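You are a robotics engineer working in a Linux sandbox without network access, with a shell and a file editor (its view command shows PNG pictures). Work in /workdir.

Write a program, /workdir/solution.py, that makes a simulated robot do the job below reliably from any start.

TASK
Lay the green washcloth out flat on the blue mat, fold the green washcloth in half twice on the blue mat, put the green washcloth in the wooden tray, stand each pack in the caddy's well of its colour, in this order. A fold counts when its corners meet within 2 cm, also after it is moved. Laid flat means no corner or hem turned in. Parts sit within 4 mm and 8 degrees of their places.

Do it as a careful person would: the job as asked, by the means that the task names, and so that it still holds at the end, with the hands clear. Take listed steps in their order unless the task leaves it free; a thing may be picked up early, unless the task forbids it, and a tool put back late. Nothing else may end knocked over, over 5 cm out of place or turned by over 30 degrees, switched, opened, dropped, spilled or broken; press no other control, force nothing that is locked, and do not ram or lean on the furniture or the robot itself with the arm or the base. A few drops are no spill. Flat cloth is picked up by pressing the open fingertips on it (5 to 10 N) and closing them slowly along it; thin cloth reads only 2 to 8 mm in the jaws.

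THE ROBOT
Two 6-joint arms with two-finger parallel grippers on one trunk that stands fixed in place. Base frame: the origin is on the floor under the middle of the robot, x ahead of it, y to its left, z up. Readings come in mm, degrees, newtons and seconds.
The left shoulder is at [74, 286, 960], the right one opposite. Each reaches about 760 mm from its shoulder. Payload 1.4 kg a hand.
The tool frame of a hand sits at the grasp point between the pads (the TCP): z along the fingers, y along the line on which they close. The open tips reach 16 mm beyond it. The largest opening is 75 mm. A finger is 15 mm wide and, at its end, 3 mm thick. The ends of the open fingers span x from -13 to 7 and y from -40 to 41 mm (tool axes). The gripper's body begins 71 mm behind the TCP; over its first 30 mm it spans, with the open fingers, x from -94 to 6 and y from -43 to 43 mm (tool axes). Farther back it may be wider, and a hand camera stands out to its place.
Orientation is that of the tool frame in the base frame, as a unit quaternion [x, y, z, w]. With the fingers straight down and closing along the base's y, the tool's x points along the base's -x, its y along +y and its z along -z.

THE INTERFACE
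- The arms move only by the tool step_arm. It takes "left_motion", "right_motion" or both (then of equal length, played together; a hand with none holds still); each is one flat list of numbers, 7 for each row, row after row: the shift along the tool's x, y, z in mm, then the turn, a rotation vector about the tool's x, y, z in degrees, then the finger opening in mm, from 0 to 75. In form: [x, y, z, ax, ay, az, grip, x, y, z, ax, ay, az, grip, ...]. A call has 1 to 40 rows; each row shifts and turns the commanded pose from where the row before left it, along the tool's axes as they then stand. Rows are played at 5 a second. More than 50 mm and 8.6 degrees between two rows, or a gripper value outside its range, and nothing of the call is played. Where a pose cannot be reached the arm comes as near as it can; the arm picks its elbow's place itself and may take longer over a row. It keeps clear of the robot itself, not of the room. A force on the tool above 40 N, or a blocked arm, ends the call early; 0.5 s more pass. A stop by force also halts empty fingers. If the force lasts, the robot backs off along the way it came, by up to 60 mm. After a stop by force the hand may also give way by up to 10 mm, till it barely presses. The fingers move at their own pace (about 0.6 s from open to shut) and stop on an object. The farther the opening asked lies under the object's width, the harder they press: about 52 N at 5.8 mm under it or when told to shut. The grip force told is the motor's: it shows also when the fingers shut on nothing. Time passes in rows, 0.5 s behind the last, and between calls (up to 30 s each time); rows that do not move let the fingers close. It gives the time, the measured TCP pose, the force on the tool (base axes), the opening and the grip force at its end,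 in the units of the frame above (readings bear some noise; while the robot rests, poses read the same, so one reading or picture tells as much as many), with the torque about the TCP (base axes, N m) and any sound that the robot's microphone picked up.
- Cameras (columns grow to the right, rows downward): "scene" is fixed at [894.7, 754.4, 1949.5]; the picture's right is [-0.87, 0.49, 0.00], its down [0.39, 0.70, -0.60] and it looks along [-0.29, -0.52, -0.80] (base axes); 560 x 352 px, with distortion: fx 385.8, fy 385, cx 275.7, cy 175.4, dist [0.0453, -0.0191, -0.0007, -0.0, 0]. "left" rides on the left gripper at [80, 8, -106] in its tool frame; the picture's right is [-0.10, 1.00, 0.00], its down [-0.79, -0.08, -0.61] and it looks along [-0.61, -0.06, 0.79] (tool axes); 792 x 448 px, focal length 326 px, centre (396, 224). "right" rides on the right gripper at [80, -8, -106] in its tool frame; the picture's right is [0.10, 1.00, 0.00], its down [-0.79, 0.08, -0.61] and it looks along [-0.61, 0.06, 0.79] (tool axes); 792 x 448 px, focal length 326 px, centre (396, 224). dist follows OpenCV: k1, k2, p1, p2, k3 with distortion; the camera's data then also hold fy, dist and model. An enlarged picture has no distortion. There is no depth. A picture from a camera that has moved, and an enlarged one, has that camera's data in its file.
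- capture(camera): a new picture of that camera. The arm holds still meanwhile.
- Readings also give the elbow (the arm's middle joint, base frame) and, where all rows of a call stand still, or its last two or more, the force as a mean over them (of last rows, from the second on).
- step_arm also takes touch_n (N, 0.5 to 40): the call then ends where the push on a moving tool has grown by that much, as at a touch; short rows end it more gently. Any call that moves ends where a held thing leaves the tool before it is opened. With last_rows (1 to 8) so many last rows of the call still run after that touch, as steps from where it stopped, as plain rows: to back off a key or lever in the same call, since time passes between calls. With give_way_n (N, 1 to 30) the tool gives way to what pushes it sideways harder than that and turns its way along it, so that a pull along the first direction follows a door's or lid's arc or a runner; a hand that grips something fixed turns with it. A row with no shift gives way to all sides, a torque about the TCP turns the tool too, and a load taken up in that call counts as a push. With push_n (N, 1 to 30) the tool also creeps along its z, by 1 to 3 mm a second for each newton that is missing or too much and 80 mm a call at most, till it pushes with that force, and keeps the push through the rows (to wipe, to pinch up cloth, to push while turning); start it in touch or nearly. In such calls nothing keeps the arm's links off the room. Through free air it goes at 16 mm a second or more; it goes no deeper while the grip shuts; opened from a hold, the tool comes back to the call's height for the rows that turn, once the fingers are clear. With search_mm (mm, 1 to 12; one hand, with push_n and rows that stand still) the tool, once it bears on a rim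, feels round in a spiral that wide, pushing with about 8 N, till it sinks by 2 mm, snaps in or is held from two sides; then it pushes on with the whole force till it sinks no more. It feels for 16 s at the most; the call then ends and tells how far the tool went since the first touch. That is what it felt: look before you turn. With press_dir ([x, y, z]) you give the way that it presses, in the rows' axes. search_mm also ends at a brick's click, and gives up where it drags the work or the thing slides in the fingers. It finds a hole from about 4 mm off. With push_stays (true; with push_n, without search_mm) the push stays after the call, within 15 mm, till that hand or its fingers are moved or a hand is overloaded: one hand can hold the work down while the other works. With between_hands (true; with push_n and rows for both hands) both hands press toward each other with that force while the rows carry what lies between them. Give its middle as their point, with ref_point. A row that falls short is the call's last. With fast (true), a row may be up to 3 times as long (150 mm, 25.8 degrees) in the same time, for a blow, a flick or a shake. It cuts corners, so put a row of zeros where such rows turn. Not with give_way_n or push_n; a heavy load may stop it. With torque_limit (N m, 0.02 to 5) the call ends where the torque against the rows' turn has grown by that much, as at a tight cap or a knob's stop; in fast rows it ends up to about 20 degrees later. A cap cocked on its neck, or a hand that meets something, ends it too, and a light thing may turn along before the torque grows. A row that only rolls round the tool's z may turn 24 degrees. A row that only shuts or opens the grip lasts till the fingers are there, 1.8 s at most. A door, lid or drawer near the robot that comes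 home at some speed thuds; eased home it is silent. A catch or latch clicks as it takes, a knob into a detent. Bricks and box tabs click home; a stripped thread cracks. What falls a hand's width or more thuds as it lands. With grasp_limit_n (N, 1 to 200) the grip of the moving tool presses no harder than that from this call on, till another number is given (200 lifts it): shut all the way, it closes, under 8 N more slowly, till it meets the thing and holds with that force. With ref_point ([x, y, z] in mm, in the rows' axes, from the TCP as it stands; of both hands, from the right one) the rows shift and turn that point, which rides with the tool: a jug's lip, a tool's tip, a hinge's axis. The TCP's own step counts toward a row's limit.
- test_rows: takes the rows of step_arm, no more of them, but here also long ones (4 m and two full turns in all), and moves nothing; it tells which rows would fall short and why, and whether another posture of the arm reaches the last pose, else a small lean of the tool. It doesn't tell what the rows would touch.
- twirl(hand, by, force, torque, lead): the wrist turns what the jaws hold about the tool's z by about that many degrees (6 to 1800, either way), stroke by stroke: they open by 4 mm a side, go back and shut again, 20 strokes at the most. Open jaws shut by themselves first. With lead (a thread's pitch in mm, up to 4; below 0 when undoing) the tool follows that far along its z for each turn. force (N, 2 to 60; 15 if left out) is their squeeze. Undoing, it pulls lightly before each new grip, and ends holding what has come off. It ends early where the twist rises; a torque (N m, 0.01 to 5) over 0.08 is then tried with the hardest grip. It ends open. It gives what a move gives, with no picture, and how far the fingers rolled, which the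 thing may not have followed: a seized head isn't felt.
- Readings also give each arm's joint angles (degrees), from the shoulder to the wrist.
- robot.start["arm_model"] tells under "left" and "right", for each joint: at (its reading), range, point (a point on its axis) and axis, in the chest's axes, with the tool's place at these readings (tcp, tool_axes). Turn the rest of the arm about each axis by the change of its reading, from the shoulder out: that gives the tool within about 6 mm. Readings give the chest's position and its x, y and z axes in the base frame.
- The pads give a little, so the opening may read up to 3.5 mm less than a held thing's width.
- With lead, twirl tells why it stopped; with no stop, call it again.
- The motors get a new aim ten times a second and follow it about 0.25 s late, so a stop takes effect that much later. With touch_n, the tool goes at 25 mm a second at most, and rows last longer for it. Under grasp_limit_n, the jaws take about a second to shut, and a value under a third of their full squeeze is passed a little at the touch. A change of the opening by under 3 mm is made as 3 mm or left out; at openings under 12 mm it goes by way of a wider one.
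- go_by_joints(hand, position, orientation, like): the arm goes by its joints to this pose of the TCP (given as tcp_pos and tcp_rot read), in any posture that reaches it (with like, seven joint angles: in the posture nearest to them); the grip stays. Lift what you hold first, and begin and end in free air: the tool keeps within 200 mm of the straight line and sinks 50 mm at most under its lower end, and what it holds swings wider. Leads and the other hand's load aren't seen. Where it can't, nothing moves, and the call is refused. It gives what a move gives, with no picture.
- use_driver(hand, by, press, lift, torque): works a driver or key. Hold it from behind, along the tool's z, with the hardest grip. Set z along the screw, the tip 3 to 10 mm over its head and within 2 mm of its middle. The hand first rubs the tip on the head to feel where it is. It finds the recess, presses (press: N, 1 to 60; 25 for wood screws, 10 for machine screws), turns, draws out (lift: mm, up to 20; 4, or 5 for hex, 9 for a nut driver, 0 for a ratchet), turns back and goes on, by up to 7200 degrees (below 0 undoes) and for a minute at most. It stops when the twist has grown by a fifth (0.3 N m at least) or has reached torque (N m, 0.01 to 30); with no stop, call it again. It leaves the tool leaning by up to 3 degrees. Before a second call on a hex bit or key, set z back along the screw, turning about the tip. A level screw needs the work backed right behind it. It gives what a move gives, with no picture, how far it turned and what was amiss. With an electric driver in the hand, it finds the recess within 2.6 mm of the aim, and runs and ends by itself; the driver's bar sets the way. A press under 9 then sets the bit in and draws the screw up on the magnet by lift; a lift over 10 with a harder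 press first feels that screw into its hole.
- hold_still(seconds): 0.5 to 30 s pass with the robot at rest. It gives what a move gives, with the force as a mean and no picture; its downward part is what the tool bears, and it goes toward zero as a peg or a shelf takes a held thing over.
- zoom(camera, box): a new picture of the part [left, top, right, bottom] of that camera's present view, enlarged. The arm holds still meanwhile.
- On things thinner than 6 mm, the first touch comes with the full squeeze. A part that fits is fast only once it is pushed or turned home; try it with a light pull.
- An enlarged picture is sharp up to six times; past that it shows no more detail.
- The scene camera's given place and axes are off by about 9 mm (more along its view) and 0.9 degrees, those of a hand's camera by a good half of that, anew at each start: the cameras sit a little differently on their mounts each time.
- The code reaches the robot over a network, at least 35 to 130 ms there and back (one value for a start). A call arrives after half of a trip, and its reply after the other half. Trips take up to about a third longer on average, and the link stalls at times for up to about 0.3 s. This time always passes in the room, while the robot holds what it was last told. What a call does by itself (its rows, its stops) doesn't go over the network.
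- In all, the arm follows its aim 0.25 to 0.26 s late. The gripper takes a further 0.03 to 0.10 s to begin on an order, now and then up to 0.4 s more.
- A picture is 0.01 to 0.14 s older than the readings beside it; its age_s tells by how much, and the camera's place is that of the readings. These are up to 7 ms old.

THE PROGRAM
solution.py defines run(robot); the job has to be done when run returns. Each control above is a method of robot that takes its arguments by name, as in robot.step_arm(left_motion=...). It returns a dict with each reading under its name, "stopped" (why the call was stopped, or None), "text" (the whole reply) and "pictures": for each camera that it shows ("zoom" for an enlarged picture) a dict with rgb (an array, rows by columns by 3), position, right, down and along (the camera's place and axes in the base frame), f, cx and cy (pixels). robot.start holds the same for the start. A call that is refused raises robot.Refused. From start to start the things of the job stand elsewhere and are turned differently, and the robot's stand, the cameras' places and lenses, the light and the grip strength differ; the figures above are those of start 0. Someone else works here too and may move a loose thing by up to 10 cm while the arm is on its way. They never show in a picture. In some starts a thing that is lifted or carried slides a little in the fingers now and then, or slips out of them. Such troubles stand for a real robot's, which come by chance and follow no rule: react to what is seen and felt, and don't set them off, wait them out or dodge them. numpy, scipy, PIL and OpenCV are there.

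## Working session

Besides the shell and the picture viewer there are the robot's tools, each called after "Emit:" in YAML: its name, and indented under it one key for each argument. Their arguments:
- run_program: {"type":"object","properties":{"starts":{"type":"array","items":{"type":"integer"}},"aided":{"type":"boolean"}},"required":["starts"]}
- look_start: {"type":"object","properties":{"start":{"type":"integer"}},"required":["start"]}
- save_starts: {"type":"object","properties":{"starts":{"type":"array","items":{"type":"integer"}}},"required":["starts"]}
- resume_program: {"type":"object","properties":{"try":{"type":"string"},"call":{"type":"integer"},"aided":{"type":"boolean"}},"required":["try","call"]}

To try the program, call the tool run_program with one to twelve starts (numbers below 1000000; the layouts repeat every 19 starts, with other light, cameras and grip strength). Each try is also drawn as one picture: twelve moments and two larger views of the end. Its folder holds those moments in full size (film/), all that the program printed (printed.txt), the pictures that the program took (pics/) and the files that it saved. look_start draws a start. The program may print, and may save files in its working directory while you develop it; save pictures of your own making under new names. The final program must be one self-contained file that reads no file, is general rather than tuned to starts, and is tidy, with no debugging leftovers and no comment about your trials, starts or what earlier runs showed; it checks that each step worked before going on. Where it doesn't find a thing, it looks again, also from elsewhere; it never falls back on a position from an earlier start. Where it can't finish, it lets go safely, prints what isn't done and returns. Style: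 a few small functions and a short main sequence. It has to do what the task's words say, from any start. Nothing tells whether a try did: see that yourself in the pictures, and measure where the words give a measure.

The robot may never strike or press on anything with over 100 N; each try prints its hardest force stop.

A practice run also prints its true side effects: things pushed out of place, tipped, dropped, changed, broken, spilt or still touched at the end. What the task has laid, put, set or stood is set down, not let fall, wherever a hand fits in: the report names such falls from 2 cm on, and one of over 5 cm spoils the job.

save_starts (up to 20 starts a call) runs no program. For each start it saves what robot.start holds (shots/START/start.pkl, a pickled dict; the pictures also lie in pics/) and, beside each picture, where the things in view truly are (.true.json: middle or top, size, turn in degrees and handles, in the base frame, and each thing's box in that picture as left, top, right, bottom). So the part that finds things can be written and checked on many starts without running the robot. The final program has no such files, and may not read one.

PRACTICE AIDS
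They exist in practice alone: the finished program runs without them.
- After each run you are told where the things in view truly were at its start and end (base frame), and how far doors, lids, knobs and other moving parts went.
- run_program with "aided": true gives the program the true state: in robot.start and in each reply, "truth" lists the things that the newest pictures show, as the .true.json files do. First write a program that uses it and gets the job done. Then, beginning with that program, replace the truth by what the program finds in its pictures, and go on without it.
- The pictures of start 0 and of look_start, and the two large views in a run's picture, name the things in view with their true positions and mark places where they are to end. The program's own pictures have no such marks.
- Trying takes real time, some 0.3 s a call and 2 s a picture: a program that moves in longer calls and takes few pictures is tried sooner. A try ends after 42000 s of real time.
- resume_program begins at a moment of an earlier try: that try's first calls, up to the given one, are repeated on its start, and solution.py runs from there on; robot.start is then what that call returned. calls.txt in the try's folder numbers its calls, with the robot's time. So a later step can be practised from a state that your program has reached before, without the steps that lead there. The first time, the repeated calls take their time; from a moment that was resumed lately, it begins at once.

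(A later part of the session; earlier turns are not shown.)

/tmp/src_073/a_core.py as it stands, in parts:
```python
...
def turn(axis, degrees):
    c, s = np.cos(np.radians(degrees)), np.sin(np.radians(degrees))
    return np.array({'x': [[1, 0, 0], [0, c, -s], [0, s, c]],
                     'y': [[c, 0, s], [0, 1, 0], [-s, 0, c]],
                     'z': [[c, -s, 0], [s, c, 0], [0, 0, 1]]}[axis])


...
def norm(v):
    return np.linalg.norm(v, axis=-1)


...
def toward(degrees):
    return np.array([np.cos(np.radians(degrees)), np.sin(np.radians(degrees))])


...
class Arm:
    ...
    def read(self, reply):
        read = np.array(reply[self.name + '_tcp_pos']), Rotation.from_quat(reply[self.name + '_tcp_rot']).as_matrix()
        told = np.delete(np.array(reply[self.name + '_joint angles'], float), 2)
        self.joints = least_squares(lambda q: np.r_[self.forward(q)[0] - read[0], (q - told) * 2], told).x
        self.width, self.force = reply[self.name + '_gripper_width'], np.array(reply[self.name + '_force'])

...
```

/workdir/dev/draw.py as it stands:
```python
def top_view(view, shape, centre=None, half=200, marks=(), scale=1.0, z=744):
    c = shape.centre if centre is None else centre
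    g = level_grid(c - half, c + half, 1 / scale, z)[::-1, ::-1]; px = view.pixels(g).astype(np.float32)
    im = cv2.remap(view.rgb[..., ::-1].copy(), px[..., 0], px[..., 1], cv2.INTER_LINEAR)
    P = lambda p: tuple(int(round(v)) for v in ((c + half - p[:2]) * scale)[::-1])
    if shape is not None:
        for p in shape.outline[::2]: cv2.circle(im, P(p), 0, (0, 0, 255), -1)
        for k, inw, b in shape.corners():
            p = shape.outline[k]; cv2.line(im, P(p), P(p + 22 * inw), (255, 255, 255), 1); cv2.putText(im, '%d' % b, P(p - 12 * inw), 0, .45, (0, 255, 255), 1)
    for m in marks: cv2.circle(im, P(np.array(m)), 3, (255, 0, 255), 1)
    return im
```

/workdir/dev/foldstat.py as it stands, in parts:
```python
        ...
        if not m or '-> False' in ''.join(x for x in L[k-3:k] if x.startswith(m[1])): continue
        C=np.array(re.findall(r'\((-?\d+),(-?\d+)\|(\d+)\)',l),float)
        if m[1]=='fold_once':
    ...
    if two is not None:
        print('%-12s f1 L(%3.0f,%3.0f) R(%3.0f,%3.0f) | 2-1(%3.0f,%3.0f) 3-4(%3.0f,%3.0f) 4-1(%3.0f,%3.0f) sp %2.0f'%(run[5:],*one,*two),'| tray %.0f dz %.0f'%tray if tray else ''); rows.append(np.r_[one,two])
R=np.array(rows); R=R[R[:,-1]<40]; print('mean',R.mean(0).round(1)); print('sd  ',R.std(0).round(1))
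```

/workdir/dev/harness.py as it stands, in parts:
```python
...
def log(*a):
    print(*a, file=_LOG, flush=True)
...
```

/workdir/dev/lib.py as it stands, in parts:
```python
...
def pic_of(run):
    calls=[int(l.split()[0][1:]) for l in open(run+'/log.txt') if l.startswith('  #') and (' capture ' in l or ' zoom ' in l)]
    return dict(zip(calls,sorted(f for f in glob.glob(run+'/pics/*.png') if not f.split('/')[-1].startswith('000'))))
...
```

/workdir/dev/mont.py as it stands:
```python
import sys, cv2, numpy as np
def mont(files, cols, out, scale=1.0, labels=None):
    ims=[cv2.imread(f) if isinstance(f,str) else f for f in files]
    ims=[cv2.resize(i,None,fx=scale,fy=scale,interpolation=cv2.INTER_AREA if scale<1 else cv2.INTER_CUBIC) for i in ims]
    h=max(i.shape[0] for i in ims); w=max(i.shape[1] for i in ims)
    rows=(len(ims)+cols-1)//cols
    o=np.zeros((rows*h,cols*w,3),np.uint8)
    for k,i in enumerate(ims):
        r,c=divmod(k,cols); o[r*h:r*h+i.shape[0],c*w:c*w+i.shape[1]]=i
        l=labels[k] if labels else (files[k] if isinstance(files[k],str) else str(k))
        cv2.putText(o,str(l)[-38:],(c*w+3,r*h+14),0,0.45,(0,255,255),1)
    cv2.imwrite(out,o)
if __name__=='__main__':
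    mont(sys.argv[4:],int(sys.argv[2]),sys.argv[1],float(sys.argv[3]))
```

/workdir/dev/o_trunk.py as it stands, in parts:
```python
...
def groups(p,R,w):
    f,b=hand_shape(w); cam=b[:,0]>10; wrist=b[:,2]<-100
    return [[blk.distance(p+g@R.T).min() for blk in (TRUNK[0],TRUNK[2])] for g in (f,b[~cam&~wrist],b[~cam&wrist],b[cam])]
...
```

Emit:
run_program:
  starts: [7,12,14,3,4,9,16,18]
  aided: true

```text
start 7: the program ran to its end; ended at 285 s after 170 calls; force stops 0; side effects: none; picture: runs/076_start7/film.png
truly, at the start (base frame, mm): green washcloth middle [468.0, 354.0, 755.0], its own corners [[539.0, 348.0, 761.0], [537.0, 283.0, 745.0], [476.0, 233.0, 745.0], [353.0, 431.0, 745.0]], 45% lying open; blue mat top [528.0, 0.0, 741.0], turned -90.0 degrees; towel basket top [681.0, 336.0, 745.0], turned -76.0 degrees; baby shampoo bottle middle [350.0, -275.0, 795.0], turned -99.0 degrees; hair rinse bottle middle [361.0, -427.0, 790.0], turned 9.0 degrees; curl spray can middle [450.0, -422.0, 792.0], turned 77.0 degrees; hair butter jar middle [446.0, -221.0, 767.0], turned -83.0 degrees; scalp oil bottle middle [453.0, -281.0, 775.0], turned 92.0 degrees; hair foam bottle middle [588.0, -463.0, 782.0], turned 94.0 degrees; white hair wash caddy middle [588.0, -310.0, 755.0], turned -90.0 degrees
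truly, at the end (base frame, mm): green washcloth middle [687.0, 339.0, 760.0], its own corners [[619.0, 386.0, 752.0], [617.0, 378.0, 748.0], [609.0, 384.0, 763.0], [608.0, 382.0, 757.0]], 25% lying open; blue mat top [528.0, 0.0, 741.0], turned -90.0 degrees; towel basket top [681.0, 336.0, 745.0], turned -76.0 degrees; baby shampoo bottle middle [350.0, -275.0, 795.0], turned -99.0 degrees; hair rinse bottle middle [361.0, -427.0, 790.0], turned 9.0 degrees; curl spray can middle [450.0, -422.0, 792.0], turned 77.0 degrees; hair butter jar middle [446.0, -221.0, 767.0], turned -83.0 degrees; scalp oil bottle middle [453.0, -281.0, 775.0], turned 92.0 degrees; hair foam bottle middle [588.0, -463.0, 782.0], turned 94.0 degrees; white hair wash caddy middle [588.0, -310.0, 755.0], turned -90.0 degrees; yellow toddler t-shirt middle [547.0, 641.0, 760.0], its own corners (two of the hem, then the upper outer ends) [[502.0, 663.0, 741.0], [534.0, 659.0, 742.0], [485.0, 672.0, 743.0], [577.0, 588.0, 741.0]], the middle of its top edge [554.0, 711.0, 742.0], 28% lying open
done

start 12: the program ran to its end; ended at 568 s after 245 calls; force stops 0; side effects: wash towel is still touched; picture: runs/076_start12/film.png
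truly, at the start (base frame, mm): green washcloth middle [384.0, 308.0, 757.0], its own corners [[472.0, 336.0, 752.0], [465.0, 249.0, 743.0], [446.0, 216.0, 756.0], [267.0, 372.0, 749.0]], 40% lying open; blue mat top [478.0, -50.0, 741.0], turned -90.0 degrees; towel basket top [685.0, 274.0, 745.0], turned -113.0 degrees; baby shampoo bottle middle [338.0, -337.0, 795.0], turned -120.0 degrees; hair rinse bottle middle [298.0, -413.0, 790.0], turned 119.0 degrees; curl spray can middle [398.0, -412.0, 792.0], turned -117.0 degrees; hair butter jar middle [367.0, -525.0, 767.0], turned 151.0 degrees; scalp oil bottle middle [333.0, -276.0, 775.0], turned 106.0 degrees; hair foam bottle middle [527.0, -518.0, 782.0], turned 109.0 degrees; white hair wash caddy middle [538.0, -360.0, 755.0], turned -90.0 degrees
truly, at the end (base frame, mm): green washcloth middle [447.0, -55.0, 757.0], its own corners [[429.0, -22.0, 744.0], [468.0, -88.0, 742.0], [397.0, 11.0, 744.0], [329.0, -137.0, 750.0]], 31% lying open; blue mat top [478.0, -50.0, 741.0], turned -90.0 degrees; towel basket top [685.0, 273.0, 745.0], turned -113.0 degrees; baby shampoo bottle middle [338.0, -337.0, 795.0], turned -120.0 degrees; hair rinse bottle middle [298.0, -413.0, 790.0], turned 119.0 degrees; curl spray can middle [398.0, -412.0, 792.0], turned -117.0 degrees; hair butter jar middle [367.0, -525.0, 767.0], turned 151.0 degrees; scalp oil bottle middle [333.0, -276.0, 775.0], turned 106.0 degrees; hair foam bottle middle [527.0, -518.0, 782.0], turned 109.0 degrees; white hair wash caddy middle [538.0, -360.0, 755.0], turned -90.0 degrees; yellow toddler t-shirt middle [497.0, 592.0, 760.0], its own corners (two of the hem, then the upper outer ends) [[452.0, 613.0, 741.0], [484.0, 609.0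, 742.0], [435.0, 622.0, 743.0], [527.0, 538.0, 741.0]], the middle of its top edge [504.0, 661.0, 742.0], 28% lying open; wooden tray middle [685.0, 273.0, 760.0], turned -113.0 degrees
EXC time limit

start 14: the program ran to its end; ended at 453 s after 247 calls; force stops 0; side effects: none; picture: runs/076_start14/film.png
truly, at the start (base frame, mm): green washcloth middle [460.0, 364.0, 755.0], its own corners [[539.0, 356.0, 746.0], [523.0, 292.0, 745.0], [381.0, 232.0, 743.0], [373.0, 481.0, 743.0]], 51% lying open; blue mat top [528.0, 0.0, 741.0], turned -90.0 degrees; towel basket top [735.0, 336.0, 745.0], turned -90.0 degrees; baby shampoo bottle middle [432.0, -367.0, 795.0], turned 134.0 degrees; hair rinse bottle middle [328.0, -250.0, 790.0], turned 162.0 degrees; curl spray can middle [328.0, -404.0, 792.0], turned 132.0 degrees; hair butter jar middle [384.0, -467.0, 767.0], turned 10.0 degrees; scalp oil bottle middle [412.0, -236.0, 775.0], turned -150.0 degrees; hair foam bottle middle [364.0, -343.0, 782.0], turned 71.0 degrees; white hair wash caddy middle [588.0, -310.0, 755.0], turned -90.0 degrees
truly, at the end (base frame, mm): green washcloth middle [732.0, 339.0, 761.0], its own corners [[671.0, 284.0, 753.0], [680.0, 279.0, 748.0], [666.0, 287.0, 770.0], [664.0, 288.0, 759.0]], 24% lying open; blue mat top [528.0, 0.0, 741.0], turned -90.0 degrees; towel basket top [735.0, 336.0, 745.0], turned -90.0 degrees; baby shampoo bottle middle [432.0, -367.0, 795.0], turned 134.0 degrees; hair rinse bottle middle [328.0, -250.0, 790.0], turned 162.0 degrees; curl spray can middle [328.0, -404.0, 792.0], turned 132.0 degrees; hair butter jar middle [384.0, -467.0, 767.0], turned 10.0 degrees; scalp oil bottle middle [412.0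, -236.0, 775.0], turned -150.0 degrees; hair foam bottle middle [364.0, -343.0, 782.0], turned 71.0 degrees; white hair wash caddy middle [588.0, -310.0, 755.0], turned -90.0 degrees; yellow toddler t-shirt middle [547.0, 641.0, 760.0], its own corners (two of the hem, then the upper outer ends) [[502.0, 663.0, 741.0], [534.0, 659.0, 742.0], [485.0, 672.0, 743.0], [577.0, 588.0, 741.0]], the middle of its top edge [554.0, 711.0, 742.0], 28% lying open
done

start 3: the program ran to its end; ended at 306 s after 180 calls; force stops 0; side effects: none; picture: runs/076_start3/film.png
truly, at the start (base frame, mm): green washcloth middle [453.0, 415.0, 755.0], its own corners [[533.0, 416.0, 765.0], [523.0, 341.0, 743.0], [454.0, 293.0, 743.0], [347.0, 500.0, 744.0]], 46% lying open; blue mat top [528.0, 50.0, 741.0], turned -90.0 degrees; towel basket top [742.0, 369.0, 745.0], turned -102.0 degrees; baby shampoo bottle middle [441.0, -255.0, 795.0], turned -49.0 degrees; hair rinse bottle middle [472.0, -399.0, 790.0], turned 119.0 degrees; curl spray can middle [412.0, -330.0, 792.0], turned 169.0 degrees; hair butter jar middle [332.0, -356.0, 767.0], turned -20.0 degrees; scalp oil bottle middle [394.0, -392.0, 775.0], turned -177.0 degrees; hair foam bottle middle [351.0, -229.0, 782.0], turned 165.0 degrees; white hair wash caddy middle [588.0, -260.0, 755.0], turned -90.0 degrees
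truly, at the end (base frame, mm): green washcloth middle [747.0, 372.0, 761.0], its own corners [[673.0, 330.0, 753.0], [677.0, 325.0, 748.0], [673.0, 335.0, 764.0], [671.0, 332.0, 759.0]], 25% lying open; blue mat top [528.0, 50.0, 741.0], turned -90.0 degrees; towel basket top [742.0, 369.0, 745.0], turned -102.0 degrees; baby shampoo bottle middle [441.0, -255.0, 795.0], turned -49.0 degrees; hair rinse bottle middle [472.0, -399.0, 790.0], turned 119.0 degrees; curl spray can middle [412.0, -330.0, 792.0], turned 169.0 degrees; hair butter jar middle [332.0, -356.0, 767.0], turned -20.0 degrees; scalp oil bottle middle [394.0, -392.0, 775.0], turned -177.0 degrees; hair foam bottle middle [351.0, -229.0, 782.0], turned 165.0 degrees; white hair wash caddy middle [588.0, -260.0, 755.0], turned -90.0 degrees
done

start 4: the program ran to its end; ended at 355 s after 193 calls; force stops 0; side effects: none; picture: runs/076_start4/film.png
truly, at the start (base frame, mm): green washcloth middle [311.0, 382.0, 754.0], its own corners [[390.0, 372.0, 749.0], [376.0, 309.0, 745.0], [231.0, 248.0, 743.0], [214.0, 500.0, 743.0]], 53% lying open; blue mat top [428.0, 0.0, 741.0], turned -90.0 degrees; towel basket top [646.0, 323.0, 745.0], turned -84.0 degrees; baby shampoo bottle middle [354.0, -324.0, 795.0], turned 28.0 degrees; hair rinse bottle middle [363.0, -250.0, 790.0], turned 83.0 degrees; curl spray can middle [242.0, -270.0, 792.0], turned 23.0 degrees; hair butter jar middle [413.0, -450.0, 767.0], turned 179.0 degrees; scalp oil bottle middle [248.0, -325.0, 775.0], turned -3.0 degrees; hair foam bottle middle [249.0, -433.0, 782.0], turned 61.0 degrees; white hair wash caddy middle [488.0, -310.0, 755.0], turned -90.0 degrees; wooden tray middle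 [646.0, 323.0, 760.0], turned -84.0 degrees
truly, at the end (base frame, mm): green washcloth middle [651.0, 320.0, 760.0], its own corners [[616.0, 338.0, 748.0], [578.0, 344.0, 769.0], [586.0, 372.0, 768.0], [581.0, 380.0, 748.0]], 25% lying open; blue mat top [428.0, 0.0, 741.0], turned -90.0 degrees; towel basket top [646.0, 323.0, 745.0], turned -84.0 degrees; baby shampoo bottle middle [354.0, -324.0, 795.0], turned 28.0 degrees; hair rinse bottle middle [363.0, -250.0, 790.0], turned 83.0 degrees; curl spray can middle [242.0, -270.0, 792.0], turned 23.0 degrees; hair butter jar middle [413.0, -450.0, 767.0], turned 179.0 degrees; scalp oil bottle middle [248.0, -325.0, 775.0], turned -3.0 degrees; hair foam bottle middle [249.0, -433.0, 782.0], turned 61.0 degrees; white hair wash caddy middle [488.0, -310.0, 755.0], turned -90.0 degrees; yellow toddler t-shirt middle [447.0, 642.0, 760.0], its own corners (two of the hem, then the upper outer ends) [[402.0, 663.0, 741.0], [434.0, 659.0, 742.0], [385.0, 672.0, 743.0], [477.0, 588.0, 741.0]], the middle of its top edge [454.0, 711.0, 742.0], 28% lying open; wooden tray middle [646.0, 323.0, 760.0], turned -84.0 degrees
done

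start 9: the program ran to its end; ended at 317 s after 174 calls; force stops 0; side effects: none; picture: runs/076_start9/film.png
truly, at the start (base frame, mm): green washcloth middle [489.0, 192.0, 754.0], its own corners [[566.0, 170.0, 747.0], [550.0, 104.0, 743.0], [408.0, 71.0, 743.0], [411.0, 319.0, 744.0]], 52% lying open; blue mat top [578.0, -150.0, 741.0], turned -90.0 degrees; towel basket top [755.0, 177.0, 745.0], turned -114.0 degrees; baby shampoo bottle middle [409.0, -637.0, 795.0], turned 147.0 degrees; hair rinse bottle middle [527.0, -533.0, 790.0], turned -137.0 degrees; curl spray can middle [450.0, -504.0, 792.0], turned -86.0 degrees; hair butter jar middle [479.0, -626.0, 767.0], turned -103.0 degrees; scalp oil bottle middle [505.0, -476.0, 775.0], turned 17.0 degrees; hair foam bottle middle [430.0, -416.0, 782.0], turned 100.0 degrees
truly, at the end (base frame, mm): green washcloth middle [752.0, 172.0, 759.0], its own corners [[668.0, 145.0, 763.0], [669.0, 141.0, 749.0], [679.0, 157.0, 775.0], [665.0, 161.0, 766.0]], 27% lying open; blue mat top [578.0, -150.0, 741.0], turned -90.0 degrees; towel basket top [755.0, 177.0, 745.0], turned -114.0 degrees; baby shampoo bottle middle [409.0, -637.0, 795.0], turned 147.0 degrees; hair rinse bottle middle [527.0, -533.0, 790.0], turned -137.0 degrees; curl spray can middle [450.0, -504.0, 792.0], turned -86.0 degrees; hair butter jar middle [479.0, -626.0, 767.0], turned -103.0 degrees; scalp oil bottle middle [505.0, -476.0, 775.0], turned 17.0 degrees; hair foam bottle middle [430.0, -416.0, 782.0], turned 100.0 degrees; yellow toddler t-shirt middle [597.0, 491.0, 760.0], its own corners (two of the hem, then the upper outer ends) [[552.0, 513.0, 741.0], [584.0, 509.0, 742.0],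 [535.0, 522.0, 743.0], [627.0, 438.0, 741.0]], the middle of its top edge [604.0, 561.0, 742.0], 28% lying open; white hair wash caddy middle [638.0, -460.0, 755.0], turned -90.0 degrees
done

start 16: the program ran to its end; ended at 313 s after 175 calls; force stops 0; side effects: none; picture: runs/076_start16/film.png
truly, at the start (base frame, mm): green washcloth middle [380.0, 353.0, 755.0], its own corners [[462.0, 366.0, 768.0], [461.0, 292.0, 743.0], [399.0, 230.0, 744.0], [268.0, 425.0, 744.0]], 46% lying open; blue mat top [478.0, 0.0, 741.0], turned -90.0 degrees; towel basket top [656.0, 335.0, 745.0], turned -91.0 degrees; baby shampoo bottle middle [414.0, -330.0, 795.0], turned 126.0 degrees; hair rinse bottle middle [488.0, -473.0, 790.0], turned -93.0 degrees; curl spray can middle [316.0, -247.0, 792.0], turned 177.0 degrees; hair butter jar middle [385.0, -432.0, 767.0], turned 98.0 degrees; scalp oil bottle middle [385.0, -230.0, 775.0], turned -68.0 degrees; hair foam bottle middle [333.0, -312.0, 782.0], turned 85.0 degrees; white hair wash caddy middle [538.0, -310.0, 755.0], turned -90.0 degrees
truly, at the end (base frame, mm): green washcloth middle [650.0, 336.0, 761.0], its own corners [[595.0, 283.0, 753.0], [591.0, 289.0, 748.0], [579.0, 279.0, 761.0], [582.0, 278.0, 755.0]], 25% lying open; blue mat top [478.0, 0.0, 741.0], turned -90.0 degrees; towel basket top [656.0, 335.0, 745.0], turned -91.0 degrees; baby shampoo bottle middle [414.0, -330.0, 795.0], turned 126.0 degrees; hair rinse bottle middle [488.0, -473.0, 790.0], turned -93.0 degrees; curl spray can middle [316.0, -247.0, 792.0], turned 177.0 degrees; hair butter jar middle [385.0, -432.0, 767.0], turned 98.0 degrees; scalp oil bottle middle [385.0, -230.0,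 775.0], turned -68.0 degrees; hair foam bottle middle [333.0, -312.0, 782.0], turned 85.0 degrees; white hair wash caddy middle [538.0, -310.0, 755.0], turned -90.0 degrees; yellow toddler t-shirt middle [497.0, 642.0, 760.0], its own corners (two of the hem, then the upper outer ends) [[452.0, 663.0, 741.0], [484.0, 659.0, 742.0], [435.0, 672.0, 743.0], [527.0, 588.0, 741.0]], the middle of its top edge [504.0, 711.0, 742.0], 28% lying open; wooden tray middle [656.0, 335.0, 760.0], turned -91.0 degrees
done

start 18: the program ran to its end; ended at 349 s after 191 calls; force stops 0; side effects: none; picture: runs/076_start18/film.png
truly, at the start (base frame, mm): green washcloth middle [349.0, 243.0, 754.0], its own corners [[433.0, 261.0, 766.0], [428.0, 175.0, 743.0], [377.0, 130.0, 743.0], [231.0, 311.0, 744.0]], 47% lying open; blue mat top [428.0, -100.0, 741.0], turned -90.0 degrees; towel basket top [598.0, 247.0, 745.0], turned -113.0 degrees; baby shampoo bottle middle [372.0, -420.0, 795.0], turned 155.0 degrees; hair rinse bottle middle [237.0, -586.0, 790.0], turned -12.0 degrees; curl spray can middle [313.0, -499.0, 792.0], turned -105.0 degrees; hair butter jar middle [329.0, -562.0, 767.0], turned -162.0 degrees; scalp oil bottle middle [235.0, -483.0, 775.0], turned 154.0 degrees; hair foam bottle middle [271.0, -359.0, 782.0], turned 49.0 degrees; white hair wash caddy middle [488.0, -410.0, 755.0], turned -90.0 degrees; wooden tray middle [598.0, 247.0, 760.0], turned -113.0 degrees
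truly, at the end (base frame, mm): green washcloth middle [596.0, 244.0, 761.0], its own corners [[518.0, 215.0, 752.0], [524.0, 216.0, 748.0], [521.0, 203.0, 764.0], [515.0, 206.0, 758.0]], 26% lying open; blue mat top [428.0, -100.0, 741.0], turned -90.0 degrees; towel basket top [598.0, 247.0, 745.0], turned -113.0 degrees; baby shampoo bottle middle [372.0, -420.0, 795.0], turned 155.0 degrees; hair rinse bottle middle [237.0, -586.0, 790.0], turned -12.0 degrees; curl spray can middle [313.0, -499.0, 792.0], turned -105.0 degrees; hair butter jar middle [329.0, -562.0, 767.0], turned -162.0 degrees; scalp oil bottle middle [235.0, -483.0, 775.0], turned 154.0 degrees; hair foam bottle middle [271.0, -359.0, 782.0], turned 49.0 degrees; white hair wash caddy middle [488.0, -410.0, 755.0], turned -90.0 degrees; yellow toddler t-shirt middle [447.0, 542.0, 760.0], its own corners (two of the hem, then the upper outer ends) [[402.0, 563.0, 741.0], [434.0, 559.0, 742.0], [385.0, 572.0, 743.0], [477.0, 488.0, 741.0]], the middle of its top edge [454.0, 611.0, 742.0], 28% lying open; wooden tray middle [598.0, 247.0, 760.0], turned -113.0 degrees
done
```

```bash
cd /workdir; python3 dev/foldstat.py '076*' | cut -c1-50; python3 dev/endstat.py '076*'; for r in runs/076*; do echo $r $(grep -o "PAD_INSET=[0-9]*" $r/log.txt); grep "^ST" $r/log.txt | tr -d ',' | sed 's/\] \[/|/g; s/[][]//g'; done
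```

```text
076_start12  f1 L( -2, -2) R( -2, 11) | 2-1( -5, -
076_start14  f1 L( -2, -1) R( -5, 16) | 2-1(  0,  
076_start16  f1 L(  6,  5) R( -3, 16) | 2-1(  7,  
076_start18  f1 L(  6,  7) R( -1, 11) | 2-1(  7,  
076_start3   f1 L(  1, -4) R( -5, 14) | 2-1(  0,  
076_start4   f1 L(-45, -2) R( -2, 14) | 2-1(-53,  
076_start7   f1 L(  8,  9) R( -6, 17) | 2-1( 12,  
076_start9   f1 L( -1, -0) R( -2, 11) | 2-1( -1,  
mean [ 2.2  2.  -3.2 13.6  2.9  4.  -3.6  6.3  5.9
sd   [3.9 4.7 1.8 2.5 5.5 3.2 3.5 6.  6.5 7.3 4.7]
076_start12 pad 2-1,3-4,flap ( -5, -1) ( -0, 13) (  4,  7) sp 15 | tray (  5, 92) ( 10, 16) (-17, 47) sp 101
076_start14 pad 2-1,3-4,flap ( -1,  6) ( -4,  2) ( -4,  1) sp  8 | tray (  4,  9) (  1,  2) (  5, 11) sp 18
076_start16 pad 2-1,3-4,flap (  6,  9) ( -3, -0) (  1, 11) sp 17 | tray ( -6, -4) ( -1, -3) ( -8, 12) sp 16
076_start18 pad 2-1,3-4,flap (  6,  7) (  1, 10) ( -0, -1) sp 10 | tray ( -3,  5) (  1,  7) (-11, -1) sp 13
076_start3  pad 2-1,3-4,flap ( -0,  1) ( -6,  4) (  6,  3) sp  9 | tray (  4,  5) ( -3,  1) (  5,  4) sp 11
076_start4  pad 2-1,3-4,flap (-53,  0) (  9, 26) (-23,-19) sp 63 | tray (-25, 49) ( 14, 26) (-16,  3) sp 55
076_start7  pad 2-1,3-4,flap (  8, 10) ( -5, -2) ( -3,  3) sp 13 | tray (  4,  7) ( -1, -2) ( -9,  3) sp 12
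076_start9  pad 2-1,3-4,flap ( -1,  2) ( -8, 17) ( 15, -3) sp 23 | tray (  3,  3) ( -4, 14) ( 16,  5) sp 20
pad    mean [-5.1  4.2 -2.   8.8 -0.7  0.2] sd [18.7  4.   4.8  9.  10.3  8.4]
tray   mean [-1.7 20.8  2.   7.5 -4.5 10.5] sd [ 9.5 30.9  6.   9.4 10.9 14.3]
change mean [ 3.4 16.6  4.1 -1.3 -3.8 10.3] sd [11.8 33.7  3.   1.9  9.1 13.2]
slope [ 0.4 -5.1  1.1  1.   0.7  0.7] r [ 0.8 -0.7  0.9  1.   0.6  0.4]
tray spreads [ 11  12  13  16  18  20  55 101] ok 0.62
flap nulled  [ 8 14 14 14 18 26 55 92]
all nulled   [15 19 19 21 26 31 36 76]
runs/076_start12 PAD_INSET=30
ST pressed w71.8 F6.5 -36 -11 -11|-38 -15 -5|-43 -3 -3|-36 -15 10
ST shut w9.1 F3.7 -34 13 -10|-38 -1 3|-40 7 17|-30 -4 20
ST lifted w9.1 F-0.5 -36 -15 -176|-40 0 6|-41 9 20|-32 -3 23
ST laid w8.8 F0.2 33 -40 -10|-41 3 -2|-43 11 15|-31 -1 22
ST open w44.4 F-0.1 36 -40 -7|-35 2 -4|-47 10 5|-38 -4 11
ST away w44.4 F-0.5 54 -43 -95|-15 16 -95|-29 12 -91|-23 -3 -87
runs/076_start14 PAD_INSET=22
ST pressed w72.0 F9.0 -19 5 -5|-24 8 2|-26 3 10|-22 5 17
ST shut w9.0 F5.7 -20 4 -5|-24 5 0|-27 4 5|-21 2 37
ST lifted w8.6 F-1.0 -21 3 -4|-25 4 3|-28 4 9|-21 1 40
ST laid w7.4 F0.9 -16 2 -9|-24 -2 4|-26 2 13|-19 0 39
ST open w43.5 F-0.1 -17 -11 -5|-21 -1 1|-23 6 10|-21 6 30
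ST away w43.5 F-0.1 -4 -3 -115|-6 8 -110|-10 16 -104|-8 13 -87
runs/076_start16 PAD_INSET=22
ST pressed w72.1 F8.5 -22 11 -3|-21 21 -1|-28 26 3|-27 30 7
ST shut w10.5 F7.3 -20 2 -4|-19 1 4|-27 5 4|-26 9 8
ST lifted w10.5 F-0.7 -19 3 -6|-20 1 7|-26 3 9|-26 8 12
ST laid w9.9 F-1.1 -10 -6 -4|-11 -8 11|-21 -7 13|-22 -2 17
ST open w43.9 F-0.3 -6 -8 1|-8 -6 12|-20 -3 18|-22 3 21
ST away w43.9 F0.6 7 -5 -94|6 -7 -85|-6 -3 -82|-8 2 -78
runs/076_start18 PAD_INSET=22
ST pressed w72.2 F6.5 -25 -6 0|-26 2 6|-28 1 12|-22 -8 21
ST shut w54.3 F1.6 -24 -11 1|-25 -3 5|-29 -4 11|-24 -9 19
ST lifted w10.9 F-0.3 -27 -6 8|-28 0 15|-30 1 21|-26 -5 31
ST laid w9.2 F1.3 -25 7 -1|-27 0 11|-28 -3 18|-24 -1 29
ST open w43.9 F0.3 -22 2 4|-26 2 14|-30 -3 19|-26 -9 26
ST away w43.9 F-0.9 -2 6 -97|-8 6 -89|-14 0 -84|-11 -6 -77
runs/076_start3 PAD_INSET=30
ST pressed w72.2 F7.7 -26 -5 -2|-27 -3 5|-28 4 10|-23 5 15
ST shut w9.4 F5.1 -26 -7 4|-23 -5 22|-24 0 25|-21 1 32
ST lifted w9.4 F-1.1 -25 -6 7|-22 -4 25|-23 2 28|-21 2 35
ST laid w8.2 F-0.1 -24 -2 5|-20 -4 26|-22 2 30|-20 2 37
ST open w43.7 F1.0 -22 -8 -3|-24 -5 13|-23 -5 19|-20 -1 29
ST away w43.7 F-0.6 -5 -10 -94|-6 -6 -83|-7 -3 -78|-4 -2 -72
runs/076_start4 PAD_INSET=30
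ST pressed w72.0 F6.5 7 36 -4|-37 7 -2|-15 -24 3|-27 3 12
ST shut w12.2 F4.6 7 2 -4|-36 2 17|-16 -4 5|-26 -3 26
ST lifted w12.2 F-0.7 7 2 -1|-36 3 22|-14 -3 9|-24 -1 30
ST laid w12.2 F1.8 11 0 -4|-32 1 19|-11 -4 7|-21 -4 28
ST open w44.2 F-0.5 14 -2 -1|-32 5 15|-10 -13 13|-21 3 31
ST away w44.2 F-0.5 32 -6 -95|-18 5 -84|1 -23 -65|-8 3 -65
runs/076_start7 PAD_INSET=22
ST pressed w72.1 F7.7 -22 -8 -1|-23 5 3|-29 -3 10|-26 2 16
ST shut w47.0 F0.2 -19 -11 2|-20 1 6|-26 -7 15|-24 -4 21
ST lifted w9.2 F-0.9 -16 -5 1|-16 -4 8|-25 -2 20|-24 -2 28
ST laid w8.4 F-0.8 -16 -6 0|-16 -4 7|-26 -2 19|-27 -2 30
ST open w44.0 F-0.4 -14 -5 0|-15 0 5|-23 -6 14|-23 -5 25
ST away w44.0 F-1.6 -1 -3 -95|-3 4 -91|-10 -5 -85|-10 -3 -78
runs/076_start9 PAD_INSET=30
ST pressed w72.3 F6.1 -29 5 0|-31 5 7|-24 20 11|-9 6 28
ST shut w7.9 F3.5 -25 3 12|-28 0 23|-22 4 17|-7 2 48
ST lifted w7.9 F-0.8 -28 2 15|-31 -1 27|-25 3 21|-8 0 51
ST laid w7.3 F0.4 -32 2 9|-37 -3 23|-32 2 17|-14 1 47
ST open w43.9 F1.2 -36 -7 0|-36 -9 23|-31 4 25|-17 -1 39
ST away w43.9 F0.0 -17 -8 -96|-17 -8 -70|-12 6 -68|0 1 -56
```

```bash
cd /workdir; grep -v "^  #" runs/076_start4/log.txt | sed -n '/^SEE [34]/,/^TIP/p' | cut -c1-170 | tail -22; python3 - <<'E'
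exec(open('/workdir/dev/lib.py').read())
import re
run='runs/076_start4'; P=pic_of(run); L=open(run+'/log.txt').read().split('\n')
k=[i for i,l in enumerate(L) if l.startswith('free_hem')]; calls=[]
for i in k: calls+= [int(l.split()[0][1:]) for l in L[i-5:i] if ' capture ' in l and 'left' in l][-1:]
print(calls); os.system('python3 dev/mont.py /tmp/m.png 3 0.55 '+' '.join(P[c] for c in calls[-3:])+' '+' '.join(sorted(glob.glob(run+'/t_*.png'))[-4:-1]))
E
```

```text
free_hem (0.00) -> None
free_corner (135.00 [358.6, 105.6, 799.8] 130) -> None
free_hem (0.00) -> None
free_corner (135.00 [339.8, 105.6, 795.8] 130) -> None
free_hem (0.00) -> None
free_corner (135.00 [322.1, 104.3, 794.5] 130) -> [342.1, 141.6]
free_corner (-135.00 [320.6, -73.0, 793.3] 130) -> [309.9, -109.6]
free_hem (0.00) -> ([326.0, 16.0] -7.30)
free_corner (127.70 [373.6, 99.8, 787.3] 130) -> [338.6, 143.5]
free_corner (-142.30 [347.1, -76.1, 786.6] 130) -> [308.9, -111.6]
free_hem (-7.30) -> ([323.8, 15.9] -6.65)
fold_once (S([415.9, 17.4] [254.9, 258.0] yaw 0.0 a 0.98 u 0)) -> True
TRUE fold_once [[358, 139, 744], [302, -104, 746], [302, -90, 750], [313, 143, 745]] mid [363.  21. 749.] open 0.48 top 773.0 spread 249
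    fold_once D(39,117|744) C(-17,-126|746) B(-17,-112|750) A(-6,121|745)
SEE 5 S([365.1, 21.1] [129.7, 261.8] yaw 0.5 a 0.47 u 0) views 2 lack 16.9 fill 0.903 [[358, 139], [302, -104], [302, -90], [313, 143]] [744.0, 746.0, 750.0, 745.0] 0.48 
CHECKPOINT fold_again1 138
realign (S([365.1, 21.1] [129.7, 261.8] yaw 0.5 a 0.47 u 0) [301.4, -105.8] 100) -> [1.09, -1.31, 0.38]
pinch ({left:([336.5, -90.2] R(-0,11))} [302.4, 145.1] 1) -> True
realign (S([365.1, 21.1] [129.7, 261.8] yaw 0.5 a 0.47 u 0) [302.4, 145.1] 100 [0.0, 0.0, 0.0]) -> [-5.0, -8.3, 0.8]
realign (S([365.1, 21.1] [129.7, 261.8] yaw 0.5 a 0.47 u 0) [302.4, 145.1] 100 [-5.0, -8.3, 0.8]) -> [-5.9, -7.0, 0.8]
TRUE before release [[354, 136, 744], [312, 117, 773], [310, 129, 775], [302, 140, 744]] mid [359.  75. 756.] open 0.25 top 787.0 spread 52
TIP left [334.4 106.8 759.8] yaw -0.2 tilt 0
[116, 118, 120, 122, 124, 127]
```

View /tmp/m.png

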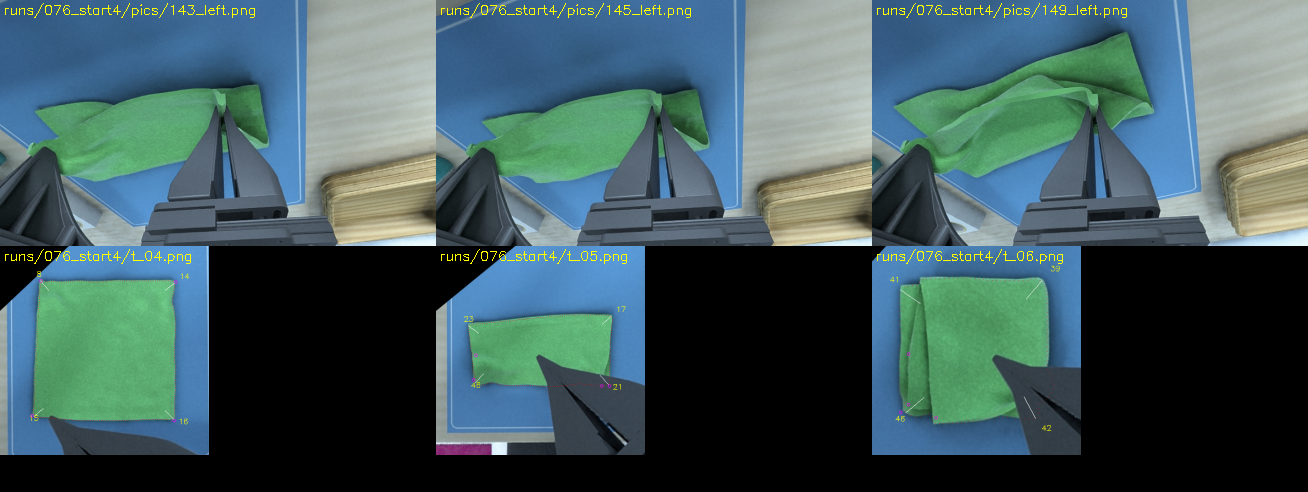

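```bash
cd /workdir; cat > dev/hemstat.py <<'E'
exec(open('/workdir/dev/lib.py').read())
import re
for run in sorted(r for p in sys.argv[1:] for r in glob.glob('runs/'+p)):
  L=open(run+'/log.txt').read().split('\n')
  for k in [i for i,l in enumerate(L) if l.startswith('fold_once (')]:
    j=max(i for i in range(k) if L[i].startswith('CHECKPOINT fold_once')); m=re.search(r'S\((\[.*?\]) (\[.*?\]) yaw (\S+)',L[k]); c,sz,yaw=eval(m[1]),eval(m[2]),float(m[3])
    near=np.array(c)-sz[0]/2*toward(yaw); A=turn('z',yaw)[:2,:2]; out=[]; n=0
    for i in range(j,k):
        if L[i].startswith('free_hem'):
            m=re.search(r'-> \((\[.*?\]) (\S+)\)',L[i]); n+=not m and not out
            if m: out.append('(%3.0f,%3.0f %4.1f L%3.0f)'%(*((eval(m[1])-near)@A),float(m[2])-yaw,norm(np.subtract(*[eval(L[i-d].split('->')[1]) for d in (1,3)]))))
    s=next(l for l in L[k:] if l.startswith('SEE')); C=np.array(re.findall(r'\((-?\d+),(-?\d+)\|(\d+)\)',L[k+3] if 'D(' in L[k+3] else L[k+2]),float)
    left=np.argsort(-C[:,1]); l_,r_=left[:2],left[2:]; l_=l_[np.argsort(C[l_,2])]; r_=r_[np.argsort(C[r_,2])]
    print(run[5:].replace('start','').ljust(7),'x%3.0f'%near[0],n,*out,L[k].split()[-1][0],*re.search(r'a (\S+) .*lack (\S+) fill (\S+)',s).groups(),'L(%3.0f,%3.0f) R(%3.0f,%3.0f)'%(*(C[l_[1]]-C[l_[0]])[:2],*(C[r_[1]]-C[r_[0]])[:2]),'top',re.search(r'top (\d+)',next(l for l in L[k:] if l.startswith('TRUE')))[1])
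E
python3 dev/hemstat.py '064*' '068*' '075*' '076*'
```

```text
064_0   x392 1 ( 44,  2 -1.0 L253) ( 44,  2 -1.1 L253) T 0.52 16.9 0.928 L(  7,  5) R( -2, 11) top 762
064_12  x291 1 ( 37,  6 -2.8 L253) ( 36,  6 -2.4 L253) T 0.51 9.6 0.941 L(  1, -4) R( -3, 10) top 762
064_14  x338 3 ( 34,  3  3.2 L253) T 0.51 9.0 0.954 L(  0,  0) R( -8, 10) top 763
064_3   x351 1 ( 44, 16 -5.3 L256) ( 45, 18 -4.9 L256) T 0.50 10.6 0.940 L(  1, -2) R( -5,  9) top 762
064_4   x282 0 ( 70, -9  1.0 L249) ( 70, -9  0.8 L250) T 0.50 10.6 0.931 L( -5, -6) R( -1,  5) top 759
064_6   x328 6 F 1.00 7.0 0.962 L(-254, -4) R(254, -5) top 750
064_6   x333 0 ( 63, -9 -2.0 L254) ( 60, -9 -3.3 L254) T 0.51 9.9 0.947 L( -2, -2) R( -2, 10) top 758
064_7   x344 0 ( 51, -4  4.7 L253) ( 49, -4  4.3 L253) T 0.50 14.1 0.933 L(  1,  3) R( -5, 11) top 763
064_9   x382 1 ( 33, -4  0.4 L252) ( 33, -4  0.0 L251) T 0.53 21.9 0.922 L(  1, -2) R( -2,  8) top 762
068_0   x394 0 ( 51, 25 -6.1 L254) ( 49, 27 -7.3 L254) T 0.52 13.4 0.934 L(  3, -1) R( -8, 17) top 762
068_12  x286 6 F 1.00 11.2 0.957 L(-253, -5) R(255, -8) top 753
068_12  x290 0 ( 51,  5 -4.1 L254) ( 50,  6 -4.8 L252) T 0.51 12.2 0.941 L(  4,  2) R( -8, 17) top 764
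068_14  x335 2 ( 27,  2  0.4 L255) ( 26,  2  0.3 L255) T 0.51 7.1 0.962 L(  5,  4) R( -4, 14) top 763
068_3   x354 6 F 0.99 10.3 0.963 L(-249, -6) R(255, -2) top 753
068_3   x354 1 ( 44, 15 -5.6 L258) ( 44, 17 -5.7 L257) T 0.51 12.6 0.939 L(  6, -2) R( -7, 16) top 764
068_4   x289 1 ( 39,  3 -2.6 L252) ( 39,  3 -2.8 L253) T 0.51 10.9 0.942 L( 10,  7) R( -6, 17) top 762
068_6   x341 1 ( 70,  6 -9.9 L253) ( 69,  6 -9.4 L256) T 0.50 14.7 0.916 L( -5,  5) R( -9, 13) top 764
068_7   x346 1 ( 38, 11 -1.6 L253) ( 38, 11 -1.7 L253) T 0.52 9.6 0.949 L(  4,  5) R( -6, 16) top 763
068_9   x381 0 ( 48,  3 -0.9 L254) ( 46,  3 -2.4 L254) T 0.52 18.5 0.921 L(  5,  4) R( -2, 13) top 762
075_0   x392 6 F 0.99 9.5 0.957 L(-249, -2) R(255,-11) top 752
075_0   x394 0 ( 72, 16 -1.0 L253) ( 71, 16 -1.0 L254) T 0.51 23.8 0.911 L(  5, -5) R( -3, 14) top 766
075_12  x283 6 F 1.00 8.0 0.963 L(-252,  0) R(255,-12) top 752
075_12  x288 1 ( 32,  8 -2.5 L252) ( 32,  8 -2.6 L252) T 0.52 9.0 0.943 L(  9,  5) R( -3, 17) top 765
075_4   x282 6 F 0.98 7.8 0.960 L(251,  1) R(-253,  9) top 755
075_4   x286 6 F 0.98 7.8 0.957 L(251,  1) R(-252,  9) top 755
075_4   x282 6 F 0.98 7.8 0.956 L(253,  6) R(-251,  6) top 756
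075_4   x280 6 F 0.98 6.6 0.955 L(251, -3) R(-252, 16) top 754
075_4   x283 0 ( 88,-12 -0.9 L252) ( 87,-12 -1.1 L254) T 0.50 13.8 0.921 L( -4, -2) R( -3, 14) top 769
075_7   x344 1 ( 25,  8 -1.6 L253) ( 24,  8 -1.5 L252) T 0.52 9.5 0.948 L(  4,  8) R( -4, 15) top 763
076_12  x286 0 ( 63, -8 -5.6 L254) ( 62, -8 -5.2 L256) T 0.51 9.4 0.935 L( -2, -2) R( -1, 11) top 760
076_14  x328 6 F 0.99 8.3 0.958 L(-251,-12) R(-254, -6) top 752
076_14  x331 6 F 0.99 10.1 0.956 L(-252,  3) R(255,-12) top 751
076_14  x335 0 ( 54,  7  1.8 L253) ( 53,  6  1.5 L254) T 0.50 15.9 0.922 L( -2, -1) R( -5, 16) top 764
076_16  x287 2 ( 31, -1 -0.2 L251) T 0.52 10.4 0.947 L(  6,  5) R( -2, 16) top 762
076_18  x288 0 ( 50,  7  0.3 L255) ( 49,  7  0.1 L255) T 0.51 9.6 0.932 L(  6,  7) R( -1, 11) top 763
076_3   x355 0 ( 71,-13  5.1 L257) ( 72,-13  5.5 L259) T 0.50 11.2 0.935 L(  1, -4) R( -6, 13) top 764
076_4   x288 4 ( 38, -1 -7.3 L253) ( 35, -1 -6.7 L257) T 0.47 16.9 0.903 L(-45,  4) R(  0, 14) top 773
076_7   x342 1 ( 36, 11 -1.8 L252) ( 35, 10 -2.5 L252) T 0.51 9.9 0.944 L(  8,  9) R( -6, 17) top 763
076_9   x379 0 ( 54, 11 -5.0 L256) ( 51, 11 -6.5 L256) T 0.51 20.5 0.922 L( -1,  0) R( -1, 11) top 763
```

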